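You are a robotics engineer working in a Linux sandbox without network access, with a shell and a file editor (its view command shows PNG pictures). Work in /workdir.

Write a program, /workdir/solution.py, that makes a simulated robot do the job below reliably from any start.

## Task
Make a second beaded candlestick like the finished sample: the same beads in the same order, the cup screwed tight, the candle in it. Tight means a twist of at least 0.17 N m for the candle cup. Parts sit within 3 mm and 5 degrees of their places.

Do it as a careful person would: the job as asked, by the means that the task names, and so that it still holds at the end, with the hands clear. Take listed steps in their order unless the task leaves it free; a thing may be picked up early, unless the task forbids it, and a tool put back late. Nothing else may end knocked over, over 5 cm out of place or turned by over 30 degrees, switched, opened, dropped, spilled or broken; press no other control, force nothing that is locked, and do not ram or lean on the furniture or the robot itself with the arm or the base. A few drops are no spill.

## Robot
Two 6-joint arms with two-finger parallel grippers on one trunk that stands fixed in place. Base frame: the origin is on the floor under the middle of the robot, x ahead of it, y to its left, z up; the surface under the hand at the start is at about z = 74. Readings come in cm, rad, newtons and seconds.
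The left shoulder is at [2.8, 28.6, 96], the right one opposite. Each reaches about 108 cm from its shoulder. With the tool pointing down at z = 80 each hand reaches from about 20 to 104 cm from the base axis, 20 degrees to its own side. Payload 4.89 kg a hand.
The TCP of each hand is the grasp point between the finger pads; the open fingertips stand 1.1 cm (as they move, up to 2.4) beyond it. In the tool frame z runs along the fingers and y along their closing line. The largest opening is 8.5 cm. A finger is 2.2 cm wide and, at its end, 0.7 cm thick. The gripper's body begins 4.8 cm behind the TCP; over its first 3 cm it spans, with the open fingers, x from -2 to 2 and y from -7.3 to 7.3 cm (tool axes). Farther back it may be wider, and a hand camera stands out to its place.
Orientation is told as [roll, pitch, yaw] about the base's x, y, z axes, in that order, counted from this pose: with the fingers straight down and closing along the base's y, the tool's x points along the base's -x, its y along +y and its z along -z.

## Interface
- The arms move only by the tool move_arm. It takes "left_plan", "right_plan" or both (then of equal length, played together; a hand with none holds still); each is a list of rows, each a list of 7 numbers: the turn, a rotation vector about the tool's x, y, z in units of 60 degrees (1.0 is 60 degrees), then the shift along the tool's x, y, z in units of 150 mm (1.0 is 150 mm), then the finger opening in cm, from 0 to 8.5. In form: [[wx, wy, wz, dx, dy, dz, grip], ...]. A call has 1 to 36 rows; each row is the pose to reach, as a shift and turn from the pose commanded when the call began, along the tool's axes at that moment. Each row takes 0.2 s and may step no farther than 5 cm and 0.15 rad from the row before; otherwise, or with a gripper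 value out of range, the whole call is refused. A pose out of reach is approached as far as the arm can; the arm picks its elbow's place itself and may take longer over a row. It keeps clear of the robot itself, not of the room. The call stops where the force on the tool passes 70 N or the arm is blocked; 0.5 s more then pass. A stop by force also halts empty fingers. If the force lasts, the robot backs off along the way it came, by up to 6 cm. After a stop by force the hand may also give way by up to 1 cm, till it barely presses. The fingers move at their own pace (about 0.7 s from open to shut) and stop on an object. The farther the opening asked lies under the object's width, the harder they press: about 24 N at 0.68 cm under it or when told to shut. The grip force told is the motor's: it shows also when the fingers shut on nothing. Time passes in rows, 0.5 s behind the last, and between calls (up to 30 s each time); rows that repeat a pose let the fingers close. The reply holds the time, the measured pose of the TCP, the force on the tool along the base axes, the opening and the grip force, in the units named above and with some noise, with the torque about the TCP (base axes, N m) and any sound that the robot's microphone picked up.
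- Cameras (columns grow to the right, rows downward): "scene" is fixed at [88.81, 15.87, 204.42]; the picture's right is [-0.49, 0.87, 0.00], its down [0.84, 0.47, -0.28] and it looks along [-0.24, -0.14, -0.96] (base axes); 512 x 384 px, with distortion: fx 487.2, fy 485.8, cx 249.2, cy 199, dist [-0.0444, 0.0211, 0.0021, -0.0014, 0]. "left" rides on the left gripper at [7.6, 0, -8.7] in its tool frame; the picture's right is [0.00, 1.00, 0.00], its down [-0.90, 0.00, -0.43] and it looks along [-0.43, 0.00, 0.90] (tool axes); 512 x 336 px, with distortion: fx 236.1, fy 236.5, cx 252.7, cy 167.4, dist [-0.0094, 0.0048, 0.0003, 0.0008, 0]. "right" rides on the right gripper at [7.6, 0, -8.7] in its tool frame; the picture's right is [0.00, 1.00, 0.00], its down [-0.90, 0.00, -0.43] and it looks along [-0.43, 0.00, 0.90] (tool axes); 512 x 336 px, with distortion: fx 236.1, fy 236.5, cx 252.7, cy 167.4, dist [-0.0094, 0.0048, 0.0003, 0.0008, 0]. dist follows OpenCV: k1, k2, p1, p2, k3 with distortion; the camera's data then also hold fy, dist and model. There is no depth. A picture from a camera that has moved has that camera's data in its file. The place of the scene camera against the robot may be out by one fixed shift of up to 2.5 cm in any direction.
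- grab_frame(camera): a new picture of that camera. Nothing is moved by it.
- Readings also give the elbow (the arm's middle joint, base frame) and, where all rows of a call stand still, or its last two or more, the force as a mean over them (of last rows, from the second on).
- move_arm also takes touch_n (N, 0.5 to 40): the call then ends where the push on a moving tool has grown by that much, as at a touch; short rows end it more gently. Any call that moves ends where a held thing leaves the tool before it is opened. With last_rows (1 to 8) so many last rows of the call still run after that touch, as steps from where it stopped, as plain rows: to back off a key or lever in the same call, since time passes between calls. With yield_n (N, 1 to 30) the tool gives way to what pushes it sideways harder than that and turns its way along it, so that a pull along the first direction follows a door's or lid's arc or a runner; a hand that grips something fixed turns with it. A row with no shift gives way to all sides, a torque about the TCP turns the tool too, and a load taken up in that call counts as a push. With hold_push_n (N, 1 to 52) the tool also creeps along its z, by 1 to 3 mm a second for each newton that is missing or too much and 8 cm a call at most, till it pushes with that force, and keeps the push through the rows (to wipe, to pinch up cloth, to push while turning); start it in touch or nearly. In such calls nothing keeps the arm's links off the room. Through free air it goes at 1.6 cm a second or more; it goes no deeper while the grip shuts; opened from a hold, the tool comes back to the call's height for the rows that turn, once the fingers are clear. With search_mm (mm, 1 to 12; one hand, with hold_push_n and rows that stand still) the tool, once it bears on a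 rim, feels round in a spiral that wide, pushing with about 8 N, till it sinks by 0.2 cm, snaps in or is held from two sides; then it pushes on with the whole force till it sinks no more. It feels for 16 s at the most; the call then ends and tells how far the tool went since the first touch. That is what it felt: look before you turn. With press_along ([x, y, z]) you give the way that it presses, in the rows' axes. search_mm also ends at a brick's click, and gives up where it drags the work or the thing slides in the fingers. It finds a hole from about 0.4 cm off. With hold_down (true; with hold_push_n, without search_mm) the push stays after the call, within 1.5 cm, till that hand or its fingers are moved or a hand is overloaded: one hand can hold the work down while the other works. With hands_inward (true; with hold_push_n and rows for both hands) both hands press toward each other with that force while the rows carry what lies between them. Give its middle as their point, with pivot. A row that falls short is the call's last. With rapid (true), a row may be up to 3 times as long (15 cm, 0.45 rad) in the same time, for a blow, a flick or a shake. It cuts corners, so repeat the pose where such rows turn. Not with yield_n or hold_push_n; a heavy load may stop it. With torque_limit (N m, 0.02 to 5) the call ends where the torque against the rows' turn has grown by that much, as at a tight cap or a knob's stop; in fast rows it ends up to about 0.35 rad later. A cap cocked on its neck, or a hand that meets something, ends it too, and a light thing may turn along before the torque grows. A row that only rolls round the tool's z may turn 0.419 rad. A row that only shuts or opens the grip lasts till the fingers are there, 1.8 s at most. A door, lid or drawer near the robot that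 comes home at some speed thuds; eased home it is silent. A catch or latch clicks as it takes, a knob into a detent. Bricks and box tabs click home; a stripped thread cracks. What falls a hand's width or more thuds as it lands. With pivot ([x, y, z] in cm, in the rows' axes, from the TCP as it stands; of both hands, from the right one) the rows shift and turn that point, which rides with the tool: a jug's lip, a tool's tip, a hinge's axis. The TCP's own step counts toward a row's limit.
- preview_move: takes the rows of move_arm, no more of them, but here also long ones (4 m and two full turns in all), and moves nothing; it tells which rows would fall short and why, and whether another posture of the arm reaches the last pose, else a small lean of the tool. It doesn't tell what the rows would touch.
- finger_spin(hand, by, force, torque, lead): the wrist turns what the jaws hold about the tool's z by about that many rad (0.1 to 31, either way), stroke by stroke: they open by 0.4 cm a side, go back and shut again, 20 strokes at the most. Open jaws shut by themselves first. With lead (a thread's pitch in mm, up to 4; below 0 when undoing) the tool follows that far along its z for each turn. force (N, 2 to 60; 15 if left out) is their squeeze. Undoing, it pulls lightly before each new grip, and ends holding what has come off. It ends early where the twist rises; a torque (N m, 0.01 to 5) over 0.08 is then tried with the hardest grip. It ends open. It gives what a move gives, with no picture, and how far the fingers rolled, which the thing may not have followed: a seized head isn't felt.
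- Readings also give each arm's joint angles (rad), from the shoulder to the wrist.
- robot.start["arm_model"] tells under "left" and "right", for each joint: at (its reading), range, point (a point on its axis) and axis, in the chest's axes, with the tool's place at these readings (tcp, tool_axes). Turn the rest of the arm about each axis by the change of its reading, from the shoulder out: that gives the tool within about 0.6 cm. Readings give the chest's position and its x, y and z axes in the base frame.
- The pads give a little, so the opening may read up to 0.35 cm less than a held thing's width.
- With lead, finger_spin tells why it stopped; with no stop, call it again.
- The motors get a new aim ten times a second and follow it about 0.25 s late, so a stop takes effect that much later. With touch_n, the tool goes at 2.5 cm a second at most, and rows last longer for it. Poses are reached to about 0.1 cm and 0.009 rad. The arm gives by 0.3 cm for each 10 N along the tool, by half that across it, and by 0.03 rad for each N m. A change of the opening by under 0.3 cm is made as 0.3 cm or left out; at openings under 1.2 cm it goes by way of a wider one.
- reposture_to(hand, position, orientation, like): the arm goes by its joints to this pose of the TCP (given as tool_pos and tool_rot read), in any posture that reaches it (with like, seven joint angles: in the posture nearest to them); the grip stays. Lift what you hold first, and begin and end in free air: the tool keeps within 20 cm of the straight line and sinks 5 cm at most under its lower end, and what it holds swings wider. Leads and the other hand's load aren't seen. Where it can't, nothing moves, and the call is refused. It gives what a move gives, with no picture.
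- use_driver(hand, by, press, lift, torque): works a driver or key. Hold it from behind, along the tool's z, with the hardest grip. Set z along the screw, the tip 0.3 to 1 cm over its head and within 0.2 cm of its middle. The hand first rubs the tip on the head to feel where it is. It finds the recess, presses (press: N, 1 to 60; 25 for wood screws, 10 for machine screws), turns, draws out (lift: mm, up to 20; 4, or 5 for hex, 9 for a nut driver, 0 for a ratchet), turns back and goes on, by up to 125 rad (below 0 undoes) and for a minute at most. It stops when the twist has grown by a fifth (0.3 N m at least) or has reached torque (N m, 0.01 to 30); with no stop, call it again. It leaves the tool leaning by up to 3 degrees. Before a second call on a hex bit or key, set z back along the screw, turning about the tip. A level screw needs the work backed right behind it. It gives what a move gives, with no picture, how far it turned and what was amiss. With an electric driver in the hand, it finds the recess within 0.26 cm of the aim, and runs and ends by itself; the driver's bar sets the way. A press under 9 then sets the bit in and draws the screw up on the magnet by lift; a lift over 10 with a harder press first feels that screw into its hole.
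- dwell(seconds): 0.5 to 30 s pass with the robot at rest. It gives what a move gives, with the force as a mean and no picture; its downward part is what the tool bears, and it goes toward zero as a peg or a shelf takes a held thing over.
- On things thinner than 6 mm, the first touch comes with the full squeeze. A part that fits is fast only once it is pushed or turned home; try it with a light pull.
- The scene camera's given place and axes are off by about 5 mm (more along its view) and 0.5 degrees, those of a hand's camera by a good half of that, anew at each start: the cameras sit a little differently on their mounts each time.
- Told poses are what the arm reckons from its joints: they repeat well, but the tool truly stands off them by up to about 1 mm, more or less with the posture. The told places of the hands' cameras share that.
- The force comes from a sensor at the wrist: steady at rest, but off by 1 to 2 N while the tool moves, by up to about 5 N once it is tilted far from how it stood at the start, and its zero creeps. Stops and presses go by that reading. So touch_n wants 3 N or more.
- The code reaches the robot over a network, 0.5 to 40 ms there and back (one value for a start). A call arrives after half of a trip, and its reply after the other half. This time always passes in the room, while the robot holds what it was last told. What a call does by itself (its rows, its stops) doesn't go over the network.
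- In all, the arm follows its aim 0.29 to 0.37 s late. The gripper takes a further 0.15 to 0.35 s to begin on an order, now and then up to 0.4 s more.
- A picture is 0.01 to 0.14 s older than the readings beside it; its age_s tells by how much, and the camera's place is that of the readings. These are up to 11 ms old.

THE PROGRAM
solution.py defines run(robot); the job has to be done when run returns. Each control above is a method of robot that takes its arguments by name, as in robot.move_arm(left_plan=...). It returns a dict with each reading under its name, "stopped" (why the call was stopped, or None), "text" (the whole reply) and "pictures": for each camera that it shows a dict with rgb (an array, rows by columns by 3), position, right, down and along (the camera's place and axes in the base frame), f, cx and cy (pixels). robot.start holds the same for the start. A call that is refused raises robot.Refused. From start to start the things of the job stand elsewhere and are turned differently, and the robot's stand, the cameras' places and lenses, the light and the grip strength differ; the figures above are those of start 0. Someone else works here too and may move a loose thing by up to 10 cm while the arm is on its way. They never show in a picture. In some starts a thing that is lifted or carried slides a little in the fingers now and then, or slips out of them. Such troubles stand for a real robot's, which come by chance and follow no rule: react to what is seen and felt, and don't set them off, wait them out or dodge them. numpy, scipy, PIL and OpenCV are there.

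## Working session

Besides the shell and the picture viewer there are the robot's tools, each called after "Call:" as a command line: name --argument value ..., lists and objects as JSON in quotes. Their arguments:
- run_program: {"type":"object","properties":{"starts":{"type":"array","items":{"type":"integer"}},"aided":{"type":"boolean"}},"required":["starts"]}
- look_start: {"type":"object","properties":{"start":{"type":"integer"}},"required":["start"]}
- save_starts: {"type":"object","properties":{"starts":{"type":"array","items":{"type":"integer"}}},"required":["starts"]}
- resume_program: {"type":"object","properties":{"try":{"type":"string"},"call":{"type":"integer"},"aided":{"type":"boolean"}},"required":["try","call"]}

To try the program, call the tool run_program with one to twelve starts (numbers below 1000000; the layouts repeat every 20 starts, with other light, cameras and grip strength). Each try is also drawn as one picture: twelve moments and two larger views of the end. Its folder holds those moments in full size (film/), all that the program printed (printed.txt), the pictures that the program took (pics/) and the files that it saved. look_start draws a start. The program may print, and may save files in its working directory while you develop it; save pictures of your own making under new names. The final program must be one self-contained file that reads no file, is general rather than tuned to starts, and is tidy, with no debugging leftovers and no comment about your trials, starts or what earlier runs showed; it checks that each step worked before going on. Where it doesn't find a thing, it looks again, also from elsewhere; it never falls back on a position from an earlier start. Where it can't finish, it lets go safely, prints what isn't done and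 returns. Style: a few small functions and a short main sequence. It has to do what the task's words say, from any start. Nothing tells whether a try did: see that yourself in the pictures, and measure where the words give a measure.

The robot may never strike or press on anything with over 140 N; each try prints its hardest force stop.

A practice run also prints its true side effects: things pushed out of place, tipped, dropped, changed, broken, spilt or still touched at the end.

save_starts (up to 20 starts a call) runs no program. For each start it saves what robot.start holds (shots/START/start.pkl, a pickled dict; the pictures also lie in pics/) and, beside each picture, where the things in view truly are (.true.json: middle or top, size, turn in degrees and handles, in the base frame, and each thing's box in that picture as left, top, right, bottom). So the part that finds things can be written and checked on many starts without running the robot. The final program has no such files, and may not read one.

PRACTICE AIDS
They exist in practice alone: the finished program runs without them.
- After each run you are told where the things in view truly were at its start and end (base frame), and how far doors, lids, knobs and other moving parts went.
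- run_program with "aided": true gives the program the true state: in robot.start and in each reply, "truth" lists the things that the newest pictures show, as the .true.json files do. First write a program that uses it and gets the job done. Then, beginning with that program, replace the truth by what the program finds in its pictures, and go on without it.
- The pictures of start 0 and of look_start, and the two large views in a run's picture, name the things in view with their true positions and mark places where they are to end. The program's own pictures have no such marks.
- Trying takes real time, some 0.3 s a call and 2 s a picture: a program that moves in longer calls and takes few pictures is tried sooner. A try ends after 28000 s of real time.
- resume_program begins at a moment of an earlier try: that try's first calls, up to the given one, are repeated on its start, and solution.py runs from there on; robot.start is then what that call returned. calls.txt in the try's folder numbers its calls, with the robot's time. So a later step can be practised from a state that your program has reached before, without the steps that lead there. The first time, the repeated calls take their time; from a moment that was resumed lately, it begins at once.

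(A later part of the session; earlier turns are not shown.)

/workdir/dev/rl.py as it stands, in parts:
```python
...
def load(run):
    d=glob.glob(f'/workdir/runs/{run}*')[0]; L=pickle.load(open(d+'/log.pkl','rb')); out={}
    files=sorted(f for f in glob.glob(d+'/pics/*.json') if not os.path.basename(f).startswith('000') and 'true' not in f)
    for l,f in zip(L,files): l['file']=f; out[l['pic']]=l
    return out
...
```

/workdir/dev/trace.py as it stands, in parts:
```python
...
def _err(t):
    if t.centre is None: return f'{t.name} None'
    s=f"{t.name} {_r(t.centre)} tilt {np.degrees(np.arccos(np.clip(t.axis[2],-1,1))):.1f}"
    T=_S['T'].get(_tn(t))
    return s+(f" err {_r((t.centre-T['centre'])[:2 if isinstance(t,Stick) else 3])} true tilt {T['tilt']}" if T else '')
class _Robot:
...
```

```bash
cd /workdir && grep -h "aim \|feel \|calibrate\|MOVED\|FAILED\|STOP\|spin" runs/013_start5{00,03,13,19}/notes.txt | cut -c1-260 | sed 's/ true tilt//g; s/ bead//g' | awk '{$2="";print}' | cut -c1-200 | head -170
```

```text
38.5  p7 calibrate ('right', [-0.066, 0.174, 0.374, 0.004, 0.0, -0.001], 'foot [63.36, -6.29, 74.0] tilt 0.0 err [-0.04, 0.11] 0')
96.7  p19 aim ('black disc [64.32, -4.76, 96.19] tilt 2.0 err [0.12, 0.24, -0.11] 0', 'foot [63.44, -6.25, 74.0] tilt 0.0 err [0.04, 0.15] 0', 'offset', [-0.1, 0.06, 1.8], 'stem', [0.03, 0.01, -1.0])
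102.2  p19 feel ([63.34, -6.35, 94.93], 0.16, [1.4, 0.4, -0.4])
108.5  p19 feel ([63.49, -6.35, 94.93], 1.3, [-0.1, 0.1, 1.0])
140.9  p25 calibrate ('left', [0.185, 0.205, 0.601, -0.002, 0.003, -0.007], 'foot [63.41, -6.45, 74.01] tilt 0.0 err [0.01, -0.05] 0')
163.2  p31 aim ('teal round [64.43, -4.92, 96.83] tilt 1.1 err [0.03, -0.02, -0.07] 1', 'foot [63.43, -6.46, 74.0] tilt 0.0 err [0.03, -0.06] 0', 'offset', [-0.02, -0.01, 1.57], 'stem', [-0.01, 0.02, 
170.1  p31 feel ([63.4, -6.44, 95.29], 1.28, [-0.2, -0.4, 0.2])
201.5  p38 aim ('yellow small [65.22, -6.79, 96.42] tilt 0.4 err [0.02, -0.09, -0.08] 0', 'foot [63.45, -6.48, 74.0] tilt 0.0 err [0.05, -0.08] 0', 'offset', [-0.09, 0.02, 1.66], 'stem', [0.0, 0.0, -1
208.4  p38 feel ([63.38, -6.42, 95.08], 1.28, [-0.6, -0.1, 0.4])
263.5  p51 aim FAILED the stick could not be measured
302.5  p57 aim ('white barrel [64.15, -4.94, 96.88] tilt 0.5 err [0.05, 0.06, -0.02] 1', 'foot [63.42, -6.44, 74.0] tilt 0.0 err [0.02, -0.04] 0', 'offset', [-0.15, -0.01, 1.71], 'stem', [0.0, -0.01, 
309.4  p57 feel ([63.29, -6.52, 95.5], 1.24, [-0.5, -0.1, 0.1])
369.2  p68 aim ('pink disc [65.26, -6.34, 96.15] tilt 1.7 err [0.06, -0.04, -0.05] 1', 'foot [63.44, -6.48, 74.0] tilt 0.0 err [0.04, -0.08] 0', 'offset', [-0.07, 0.01, 1.77], 'stem', [0.03, 0.01, -1.
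376.1  p68 feel ([63.36, -6.44, 94.9], 1.28, [-1.0, -0.3, 0.4])
406.4  p75 aim ('purple round [65.24, -6.37, 96.72] tilt 0.2 err [0.04, -0.07, -0.08] 0', 'foot [63.44, -6.47, 74.0] tilt 0.0 err [0.04, -0.07] 0', 'offset', [-0.06, 0.02, 1.53], 'stem', [-0.0, 0.0, -
413.3  p75 feel ([63.38, -6.46, 95.24], 1.28, [-0.5, 0.1, 0.1])
468.8  p88 aim FAILED the stick could not be measured
507.9  p94 aim ('orange small [63.8, -4.68, 96.43] tilt 0.8 err [0.0, 0.02, 0.03] 180', 'foot [63.41, -6.39, 74.0] tilt 0.0 err [0.01, 0.01] 0', 'offset', [0.03, -0.01, 1.54], 'stem', [-0.02, 0.01, -1
514.6  p94 feel ([63.43, -6.35, 94.96], 1.37, [-0.3, 0.0, 0.2])
546.6  p101 aim ('white disc [65.1, -5.76, 96.07] tilt 1.3 err [-0.0, -0.06, -0.03] 0', 'foot [63.41, -6.4, 74.0] tilt 0.0 err [0.01, -0.0] 0', 'offset', [0.03, 0.02, 1.72], 'stem', [0.02, 0.0, -1.0])
553.3  p101 feel ([63.42, -6.43, 94.85], 1.33, [-0.2, 0.0, 0.0])
572.7  p104 best_grasp FAILED no grasp of the cup
572.7  p104 pick_up FAILED no grasp of the cup
593.3  p108 best_grasp FAILED no grasp of the cup
593.3  p108 pick_up FAILED no grasp of the cup
609.9  p110 best_grasp FAILED no grasp of the cup
609.9  p110 pick_up FAILED no grasp of the cup
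626.0  p112 best_grasp FAILED no grasp of the cup
626.0  p112 pick_up FAILED no grasp of the cup
640.4  p114 best_grasp FAILED no grasp of the cup
640.4  p114 pick_up FAILED no grasp of the cup
655.6  p116 best_grasp FAILED no grasp of the cup
655.6  p116 pick_up FAILED no grasp of the cup
670.6  p118 best_grasp FAILED no grasp of the cup
670.6  p118 pick_up FAILED no grasp of the cup
685.9  p120 best_grasp FAILED no grasp of the cup
685.9  p120 pick_up FAILED no grasp of the cup
700.0  p122 best_grasp FAILED no grasp of the cup
700.0  p122 pick_up FAILED no grasp of the cup
727.1  p125 pick_up FAILED the cup was not gripped
727.1  p125 add FAILED the cup is not on the stick
37.2  p7 calibrate ('right', [-0.056, 0.41, -0.536, 0.004, -0.001, 0.005], 'foot [67.11, -1.12, 74.0] tilt 0.0 err [-0.09, -0.02] 0')
45.5  p9 follow_sticks ['MOVED', 'foot [67.11, -1.12, 74.0] tilt 0.0 err [-0.09, -0.02] 0', 'sample [77.14, -20.16, 74.0] tilt 0.0 err [0.84, -0.26] 0']
64.8  p12 follow_sticks ['MOVED', 'foot [67.11, -1.12, 74.0] tilt 0.0 err [-0.09, -0.02] 0', 'sample [75.93, -19.27, 74.0] tilt 0.0 err [-0.37, 0.63] 0']
112.0  p22 aim ('black disc [68.1, 0.37, 96.12] tilt 1.1 err [0.0, 0.07, -0.08] 0', 'foot [67.12, -1.1, 74.0] tilt 0.0 err [-0.08, -0.0] 0', 'offset', [0.02, 0.03, 1.8], 'stem', [0.02, -0.0, -1.0])
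118.3  p22 feel ([67.13, -1.13, 94.93], 1.32, [-0.1, 0.6, 0.8])
145.8  p27 follow_sticks ['MOVED', 'foot [67.12, -1.1, 74.0] tilt 0.0 err [-0.08, -0.0] 0', 'sample [76.67, -20.78, 74.0] tilt 0.0 err [0.37, -0.88] 0']
162.1  p32 calibrate ('left', [0.069, 0.145, 0.068, 0.006, 0.006, -0.004], 'foot [67.18, -1.22, 74.01] tilt 0.0 err [-0.02, -0.12] 0')
183.3  p38 aim ('teal round [67.5, 0.57, 96.9] tilt 1.3 err [0.1, -0.03, 0.0] 0', 'foot [67.21, -1.18, 74.0] tilt 0.0 err [0.01, -0.08] 0', 'offset', [-0.16, -0.02, 1.49], 'stem', [-0.02, 0.0, -1.0])
189.7  p38 feel ([67.1, -1.26, 95.2], 1.28, [-0.1, 0.1, 0.4])
219.3  p45 aim ('yellow small [69.05, -0.81, 96.4] tilt 0.7 err [0.05, -0.11, 0.0] 0', 'foot [67.22, -1.19, 74.0] tilt 0.0 err [0.02, -0.09] 0', 'offset', [-0.06, 0.01, 1.62], 'stem', [-0.01, 0.01, -1
225.6  p45 feel ([67.17, -1.17, 95.03], 1.32, [-0.3, 0.7, 0.9])
254.6  p52 aim ('white barrel [68.96, -0.83, 96.76] tilt 0.1 err [0.06, -0.03, -0.04] 0', 'foot [67.23, -1.21, 74.0] tilt 0.0 err [0.03, -0.11] 0', 'offset', [0.01, -0.01, 1.63], 'stem', [-0.0, 0.0, -
261.1  p52 feel ([67.24, -1.2, 95.42], 1.28, [0.0, -0.6, 1.0])
290.9  p59 aim ('pink disc [69.01, -0.87, 96.24] tilt 2.1 err [0.11, -0.07, 0.04] 2', 'foot [67.21, -1.2, 74.0] tilt 0.0 err [0.01, -0.1] 0', 'offset', [-0.1, -0.02, 1.77], 'stem', [0.03, 0.02, -1.0])
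297.4  p59 feel ([67.11, -1.13, 94.9], 1.31, [-0.3, 0.0, 0.8])
325.7  p66 aim ('purple round [68.99, -0.85, 96.76] tilt 0.6 err [0.09, -0.05, -0.04] 0', 'foot [67.25, -1.17, 74.0] tilt 0.0 err [0.05, -0.07] 0', 'offset', [-0.02, -0.0, 1.63], 'stem', [-0.01, 0.01,
332.2  p66 feel ([67.25, -1.15, 95.34], 1.3, [-1.2, -0.1, 0.7])
397.1  p78 aim ('orange small [69.02, -0.8, 96.48] tilt 1.0 err [0.12, -0.1, -0.02] 0', 'foot [67.25, -1.1, 74.0] tilt 0.0 err [0.05, -0.0] 0', 'offset', [-0.1, -0.01, 1.57], 'stem', [-0.01, 0.01, -1.
402.2  p78 feel ([67.18, -1.04, 94.98], 0.06, [-1.0, -0.5, 0.6])
406.6  p78 feel ([67.33, -1.04, 94.98], 0.03, [-1.0, -0.4, 0.3])
410.9  p78 feel ([67.25, -0.91, 94.98], -0.12, [-0.1, 0.5, 0.7])
415.3  p78 feel ([67.1, -0.91, 94.98], 0.0, [-0.1, -0.4, 1.1])
419.7  p78 feel ([67.03, -1.04, 94.98], -0.12, [-1.0, 0.1, 1.2])
424.8  p78 feel ([67.1, -1.17, 94.98], 0.53, [-0.1, -0.3, -0.3])
431.0  p78 feel ([67.25, -1.17, 94.98], 1.24, [-0.5, 0.7, 0.5])
460.2  p85 aim ('white disc [68.96, -0.74, 96.19] tilt 1.4 err [0.06, -0.04, -0.01] 1', 'foot [67.22, -1.18, 74.0] tilt 0.0 err [0.02, -0.08] 0', 'offset', [-0.07, -0.01, 1.78], 'stem', [0.02, -0.0, -
466.8  p85 feel ([67.15, -1.13, 94.91], 1.23, [-0.7, 1.1, 1.4])
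494.1  p92 aim ('cup [68.92, -0.82, 97.42] tilt 0.8 err [0.02, -0.12, 0.12] 1', 'foot [67.15, -1.15, 74.0] tilt 0.0 err [-0.05, -0.05] 0', 'offset', [-0.03, -0.07, 2.29], 'stem', [0.01, -0.0, -1.0])
498.9  p92 feel ([67.34, -0.57, 96.62], -0.2, [-0.7, 0.2, 1.4])
503.4  p92 feel ([67.13, -1.08, 96.62], 0.05, [-0.4, 0.2, -0.6])
567.3  p92 spin [] [67.2, -1.15, 96.52]
634.2  p92 STOP finger_spin the twist at the wrist rose to the torque asked for
634.2  p92 spin [] [67.23, -1.19, 96.45]
661.5  p99 aim ('candle [68.87, -0.83, 102.66] tilt 0.4 err [0.07, -0.03, 0.06] 0', 'foot [67.21, -1.19, 74.0] tilt 0.0 err [0.01, -0.09] 0', 'offset', [-0.08, -0.0, 1.9], 'stem', [0.0, -0.01, -1.0])
669.1  p99 feel ([67.12, -1.19, 101.48], 1.99, [1.5, -0.1, -0.2])
48.4  p10 calibrate ('right', [0.045, 0.136, 0.604, 0.004, 0.005, 0.004], 'foot [60.51, 0.88, 74.0] tilt 0.0 err [0.01, -0.12] 0')
78.4  p18 aim ('black disc [61.33, 2.47, 96.05] tilt 1.5 err [0.13, -0.13, -0.05] 0', 'foot [60.52, 0.91, 74.0] tilt 0.0 err [0.02, -0.09] 0', 'offset', [-0.06, -0.07, 1.86], 'stem', [0.02, 0.01, -1.0
84.9  p18 feel ([60.42, 0.94, 94.99], 1.28, [0.1, -0.4, -0.1])
116.3  p24 calibrate ('left', [-0.136, 0.183, 0.253, -0.0, 0.004, -0.0], 'foot [60.46, 1.08, 74.01] tilt 0.0 err [-0.04, 0.08] 0')
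137.4  p30 aim ('teal round [61.6, 2.41, 96.72] tilt 0.6 err [0.0, 0.11, 0.02] 0', 'foot [60.41, 1.08, 74.0] tilt 0.0 err [-0.09, 0.08] 0', 'offset', [0.01, 0.06, 1.56], 'stem', [-0.0, 0.01, -1.0])
143.8  p30 feel ([60.44, 1.03, 95.28], 1.38, [0.1, 0.3, -0.1])
162.6  p34 pick_up FAILED the yellow small is not where it was seen
239.5  p50 aim FAILED the stick could not be measured
272.4  p56 aim ('yellow small [60.58, -0.71, 96.42] tilt 0.9 err [-0.02, -0.11, -0.08] 0', 'foot [60.41, 0.96, 74.0] tilt 0.0 err [-0.09, -0.04] 0', 'offset', [-0.03, 0.05, 1.69], 'stem', [0.01, 0.0, 
277.8  p56 feel ([60.39, 1.02, 95.1], 0.11, [0.3, -1.3, -0.6])
282.5  p56 feel ([60.54, 1.02, 95.1], 0.11, [-0.1, -0.2, -0.1])
287.2  p56 feel ([60.47, 1.15, 95.1], 0.04, [0.0, -0.6, 0.3])
291.6  p56 feel ([60.32, 1.15, 95.1], 0.0, [0.3, -1.0, 0.4])
296.2  p56 feel ([60.24, 1.02, 95.1], -0.05, [-0.3, -0.3, 1.1])
302.2  p56 feel ([60.32, 0.89, 95.1], 1.22, [0.9, 0.1, 0.5])
366.4  p67 aim ('white barrel [61.21, 2.53, 96.8] tilt 1.0 err [0.11, -0.07, -0.1] 0', 'foot [60.53, 0.92, 74.0] tilt 0.0 err [0.03, -0.08] 0', 'offset', [0.06, -0.09, 1.68], 'stem', [-0.01, 0.0, -1.0
373.1  p67 feel ([60.55, 1.03, 95.47], 1.27, [0.2, 0.1, -0.1])
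419.8  p78 aim ('pink disc [59.18, 2.14, 96.25] tilt 1.1 err [-0.02, -0.06, 0.05] 1', 'foot [60.43, 1.06, 74.0] tilt 0.0 err [-0.07, 0.06] 0', 'offset', [0.02, 0.05, 1.79], 'stem', [-0.01, -0.02, -1.0
426.3  p78 feel ([60.48, 1.09, 94.92], 1.27, [-0.7, -0.9, 0.4])
457.8  p85 aim ('purple round [62.17, 1.46, 96.82] tilt 1.0 err [-0.03, 0.06, -0.08] 2', 'foot [60.47, 1.14, 74.0] tilt 0.0 err [-0.03, 0.14] 0', 'offset', [-0.11, 0.05, 1.59], 'stem', [0.0, 0.02, -1.
464.5  p85 feel ([60.35, 1.15, 95.3], 1.27, [-1.2, -0.8, 1.1])
493.1  p92 aim ('orange small [62.26, 1.29, 96.47] tilt 0.7 err [0.06, -0.01, -0.03] 2', 'foot [60.54, 1.14, 74.0] tilt 0.0 err [0.04, 0.14] 0', 'offset', [-0.06, 0.06, 1.65], 'stem', [-0.0, 0.01, -1.
499.8  p92 feel ([60.47, 1.13, 95.07], 1.3, [-1.2, -0.3, 0.8])
527.5  p99 aim ('white disc [62.29, 1.54, 96.16] tilt 1.6 err [-0.01, 0.04, -0.04] 2', 'foot [60.47, 1.15, 74.0] tilt 0.0 err [-0.03, 0.15] 0', 'offset', [0.07, 0.07, 1.79], 'stem', [0.03, -0.01, -1.0
534.2  p99 feel ([60.5, 1.06, 94.92], 1.26, [-0.5, 0.1, 1.3])
654.2  p120 aim FAILED the stick could not be measured
693.8  p126 aim ('cup [59.86, 2.75, 97.45] tilt 0.2 err [-0.04, -0.05, 0.15] 1', 'foot [60.42, 1.11, 74.0] tilt 0.0 err [-0.08, 0.11] 0', 'offset', [0.03, 0.07, 2.23], 'stem', [0.0, 0.0, -1.0])
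698.6  p126 feel ([59.97, 1.25, 96.56], -0.17, [-0.8, 0.1, 0.7])
703.2  p126 feel ([60.5, 1.11, 96.56], 0.0, [-1.0, -0.3, -0.5])
707.6  p126 feel ([60.65, 1.11, 96.56], -0.18, [-1.0, 0.2, 0.4])
712.0  p126 feel ([60.57, 1.24, 96.56], -0.15, [-1.3, -1.2, 0.0])
716.4  p126 feel ([60.42, 1.24, 96.56], -0.2, [-0.5, -0.2, 1.3])
720.9  p126 feel ([60.35, 1.11, 96.56], -0.01, [0.9, -1.3, -0.5])
725.8  p126 feel ([60.42, 0.98, 96.56], 0.3, [1.6, -0.4, 0.6])
793.1  p126 spin [] [60.38, 0.99, 96.08]
829.9  p126 STOP finger_spin the twist at the wrist rose to the torque asked for
829.9  p126 spin [] [60.47, 0.97, 95.98]
858.4  p133 aim ('candle [62.16, 1.49, 102.64] tilt 0.4 err [0.06, -0.01, -0.06] 1', 'foot [60.44, 1.07, 74.0] tilt 0.0 err [0.04, 0.07] 0', 'offset', [0.11, 0.07, 1.94], 'stem', [0.0, 0.01, -1.0])
866.5  p133 feel ([60.52, 0.99, 101.52], 2.07, [0.1, 0.5, 1.3])
27.6  p7 calibrate ('right', [-0.004, 0.346, -0.249, 0.001, 0.004, -0.001], 'foot [59.28, -8.85, 74.0] tilt 0.0 err [-0.02, -0.05] 0')
82.8  p19 aim ('black disc [60.77, -7.93, 96.2] tilt 1.0 err [0.07, -0.03, 0.0] 1', 'foot [59.3, -8.85, 74.0] tilt 0.0 err [-0.0, -0.05] 0', 'offset', [-0.07, 0.04, 1.72], 'stem', [0.01, -0.0, -1.0])
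89.4  p19 feel ([59.22, -8.89, 94.85], 1.27, [-0.4, -0.5, 0.6])
121.1  p25 calibrate ('left', [0.328, -0.142, -1.025, 0.004, -0.0, -0.008], 'foot [59.28, -8.82, 74.01] tilt 0.0 err [-0.02, -0.02] 0')
142.6  p31 aim ('teal round [60.68, -7.63, 96.79] tilt 0.4 err [0.08, -0.03, -0.01] 180', 'foot [59.3, -8.84, 74.0] tilt 0.0 err [-0.0, -0.04] 0', 'offset', [0.02, -0.01, 1.53], 'stem', [-0.01, 0.01, 
149.2  p31 feel ([59.32, -8.82, 95.25], 1.29, [-0.7, -0.6, -0.9])
184.5  p38 aim ('yellow small [60.31, -7.29, 96.39] tilt 0.6 err [0.01, 0.01, -0.11] 179', 'foot [59.31, -8.83, 74.0] tilt 0.0 err [0.01, -0.03] 0', 'offset', [-0.04, 0.03, 1.62], 'stem', [-0.01, 0.0,
191.0  p38 feel ([59.29, -8.87, 95.03], 1.24, [-0.5, -0.7, 0.4])
207.7  p42 pick_up FAILED the white barrel is not where it was seen
236.6  p48 aim ('white barrel [59.16, -6.95, 96.82] tilt 1.2 err [0.06, 0.05, 0.02] 179', 'foot [59.29, -8.86, 74.0] tilt 0.0 err [-0.01, -0.06] 0', 'offset', [-0.07, -0.0, 1.62], 'stem', [-0.01, 0.02
243.0  p48 feel ([59.24, -8.89, 95.41], 1.29, [0.6, -1.3, -0.2])
275.1  p55 aim ('pink disc [61.04, -8.72, 96.3] tilt 0.7 err [0.04, -0.02, -0.0] 1', 'foot [59.26, -8.87, 74.0] tilt 0.0 err [-0.04, -0.07] 0', 'offset', [-0.03, -0.02, 1.75], 'stem', [0.01, 0.01, -1.
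281.8  p55 feel ([59.24, -8.84, 94.88], 1.28, [-0.2, -0.5, -0.9])
310.6  p62 aim ('purple round [61.04, -8.75, 96.7] tilt 0.2 err [0.04, -0.05, -0.1] 180', 'foot [59.2, -8.84, 74.0] tilt 0.0 err [-0.1, -0.04] 0', 'offset', [-0.08, -0.02, 1.64], 'stem', [-0.01, -0.0,
317.1  p62 feel ([59.15, -8.78, 95.35], 1.23, [-1.4, -0.7, 0.7])
352.7  p69 aim ('orange small [60.2, -7.36, 96.41] tilt 0.5 err [0.1, 0.04, -0.09] 0', 'foot [59.31, -8.82, 74.0] tilt 0.0 err [0.01, -0.02] 0', 'offset', [-0.02, 0.03, 1.6], 'stem', [-0.01, 0.0, -1.0
359.1  p69 feel ([59.31, -8.85, 95.02], 1.29, [0.3, -0.1, 0.5])
393.4  p76 aim ('white disc [60.91, -9.63, 96.12] tilt 0.4 err [0.01, -0.03, 0.02] 0', 'foot [59.23, -8.83, 74.0] tilt 0.0 err [-0.07, -0.03] 0', 'offset', [-0.04, -0.02, 1.8], 'stem', [0.01, 0.0, -1.
399.9  p76 feel ([59.23, -8.79, 94.93], 1.3, [-0.9, -0.8, -1.1])
432.9  p83 aim ('cup [60.16, -7.35, 97.44] tilt 0.4 err [-0.04, 0.05, 0.14] 0', 'foot [59.24, -8.76, 74.0] tilt 0.0 err [-0.06, 0.04] 0', 'offset', [0.01, 0.06, 2.27], 'stem', [0.01, -0.0, -1.0])
437.6  p83 feel ([59.05, -8.31, 96.6], -0.18, [0.0, -0.5, -0.1])
442.4  p83 feel ([59.26, -8.82, 96.6], 0.34, [-0.3, -1.2, -0.6])
508.5  p83 spin [] [59.22, -8.84, 96.17]
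557.9  p83 STOP finger_spin the twist at the wrist rose to the torque asked for
557.9  p83 spin [] [59.18, -8.79, 96.18]
605.0  p96 aim FAILED the stick could not be measured
663.4  p108 aim FAILED the stick could not be measured
714.6  p118 aim ('candle [57.9, -7.58, 102.57] tilt 0.3 err [-0.0, 0.02, -0.03] 0', 'foot [59.08, -8.7, 74.0] tilt 0.0 err [-0.02, -0.0] 0', 'offset', [-0.08, 0.01, 1.97], 'stem', [0.01, -0.0, -1.0])
722.3  p118 feel ([59.12, -8.8, 101.55], 2.1, [-0.9, -0.3, 0.1])
```

```bash
cd /workdir && for s in 13 19; do grep -B5 -A4 "not where" runs/013_start5$s/notes.txt | cut -c1-200; echo; done; cat > dev/moves.py <<'E'
import pickle,sys,glob,numpy as np
# things that jumped between two pictures while the hand was not at them
for d in sorted(sum((glob.glob(f'/workdir/runs/{a}*') for a in sys.argv[1:]),[])):
    L=pickle.load(open(d+'/log.pkl','rb')); last={}
    for l in L:
        for n,t in l['truth'].items():
            c=np.array(t['centre'])
            if n in last and np.linalg.norm((c-last[n][0])[:2])>1 and last[n][2]>4.5 and c[2]<90 and np.linalg.norm(l['pose'][0]-c)>4.5 and abs(c[2]-last[n][0][2])<1:
                print(d[-12:],'p',l['pic'],n,last[n][0],'->',c,'hand dist before',round(last[n][2],1),'after',round(np.linalg.norm(l['pose'][0]-last[n][0]),1))
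            last[n]=c,l['pic'],np.linalg.norm(l['pose'][0]-c)
E
python3 dev/moves.py 013
```

```text
 152.7 c84 p31 add teal round bead DONE

 159.0 c88 p33 locate ('left', 'yellow small bead [76.36, -0.32, 75.06] tilt 2.9 err [-0.04, 0.08, 0.16] true tilt 0', np.float64(1.14), 0.93)
 159.0 c88 p33 best_grasp ('yaw 53 pitch 0 off', [0.0, 0.0, 1.66])
 162.6 c90 p34 measure ('yellow small bead [76.36, -0.32, 75.03] tilt 3.0 err [-2.84, 6.18, 0.13] true tilt 0', [0.93, 0.13])
 162.6 c90 p34 pick_up FAILED the yellow small bead is not where it was seen
 176.9 c95 p36 locate ('right', 'yellow small bead [79.22, -6.64, 74.99] tilt 1.7 err [0.02, -0.14, 0.09] true tilt 0', np.float64(1.17), 0.96)
 176.9 c95 p36 best_grasp ('yaw 90 pitch 15 off', [-0.55, 0.0, 1.78])
 180.1 c97 p37 measure ('yellow small bead [79.22, -6.63, 75.03] tilt 1.9 err [0.02, -0.13, 0.13] true tilt 0', [0.94, 0.88])
 180.1 c97 p37 best_grasp ('yaw 90 pitch 15 off', [-0.55, 0.0, 1.78])

 199.4 c116 p39 add yellow small bead DONE

 205.6 c120 p41 locate ('right', 'white barrel bead [37.4, -30.01, 75.34] tilt 2.1 err [0.0, -0.01, 0.04] true tilt 180', np.float64(1.05), 0.95)
 205.6 c120 p41 best_grasp ('yaw -0 pitch 0 off', [0.0, 0.0, 1.64])
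 207.7 c122 p42 measure ('white barrel bead [37.41, -30.01, 75.28] tilt 2.1 err [5.61, -3.11, -0.02] true tilt 180', [0.94, 0.01])
 207.7 c122 p42 pick_up FAILED the white barrel bead is not where it was seen
 221.1 c127 p44 locate ('left', 'white barrel bead [31.85, -26.99, 75.33] tilt 1.5 err [0.05, -0.09, 0.03] true tilt 180', np.float64(0.89), 0.89)
 221.1 c127 p44 best_grasp ('yaw 60 pitch 0 off', [0.0, 0.0, 1.64])
 223.2 c129 p45 measure ('white barrel bead [31.84, -26.98, 75.34] tilt 1.1 err [0.04, -0.08, 0.04] true tilt 180', [0.84, 0.78])
 223.2 c129 p45 best_grasp ('yaw 60 pitch 0 off', [0.0, 0.0, 1.64])

013_start512 p 3 bare candlestick foot [73.4 -0.5 83.3] -> [80.6 -6.2 83.3] hand dist before 25.9 after 13.8
013_start513 p 34 small yellow bead [76.4 -0.4 74.9] -> [79.2 -6.5 74.9] hand dist before 10.1 after 5.8
013_start519 p 42 white barrel bead [ 37.4 -30.   75.3] -> [ 31.8 -26.9  75.3] hand dist before 10.1 after 6.2
```

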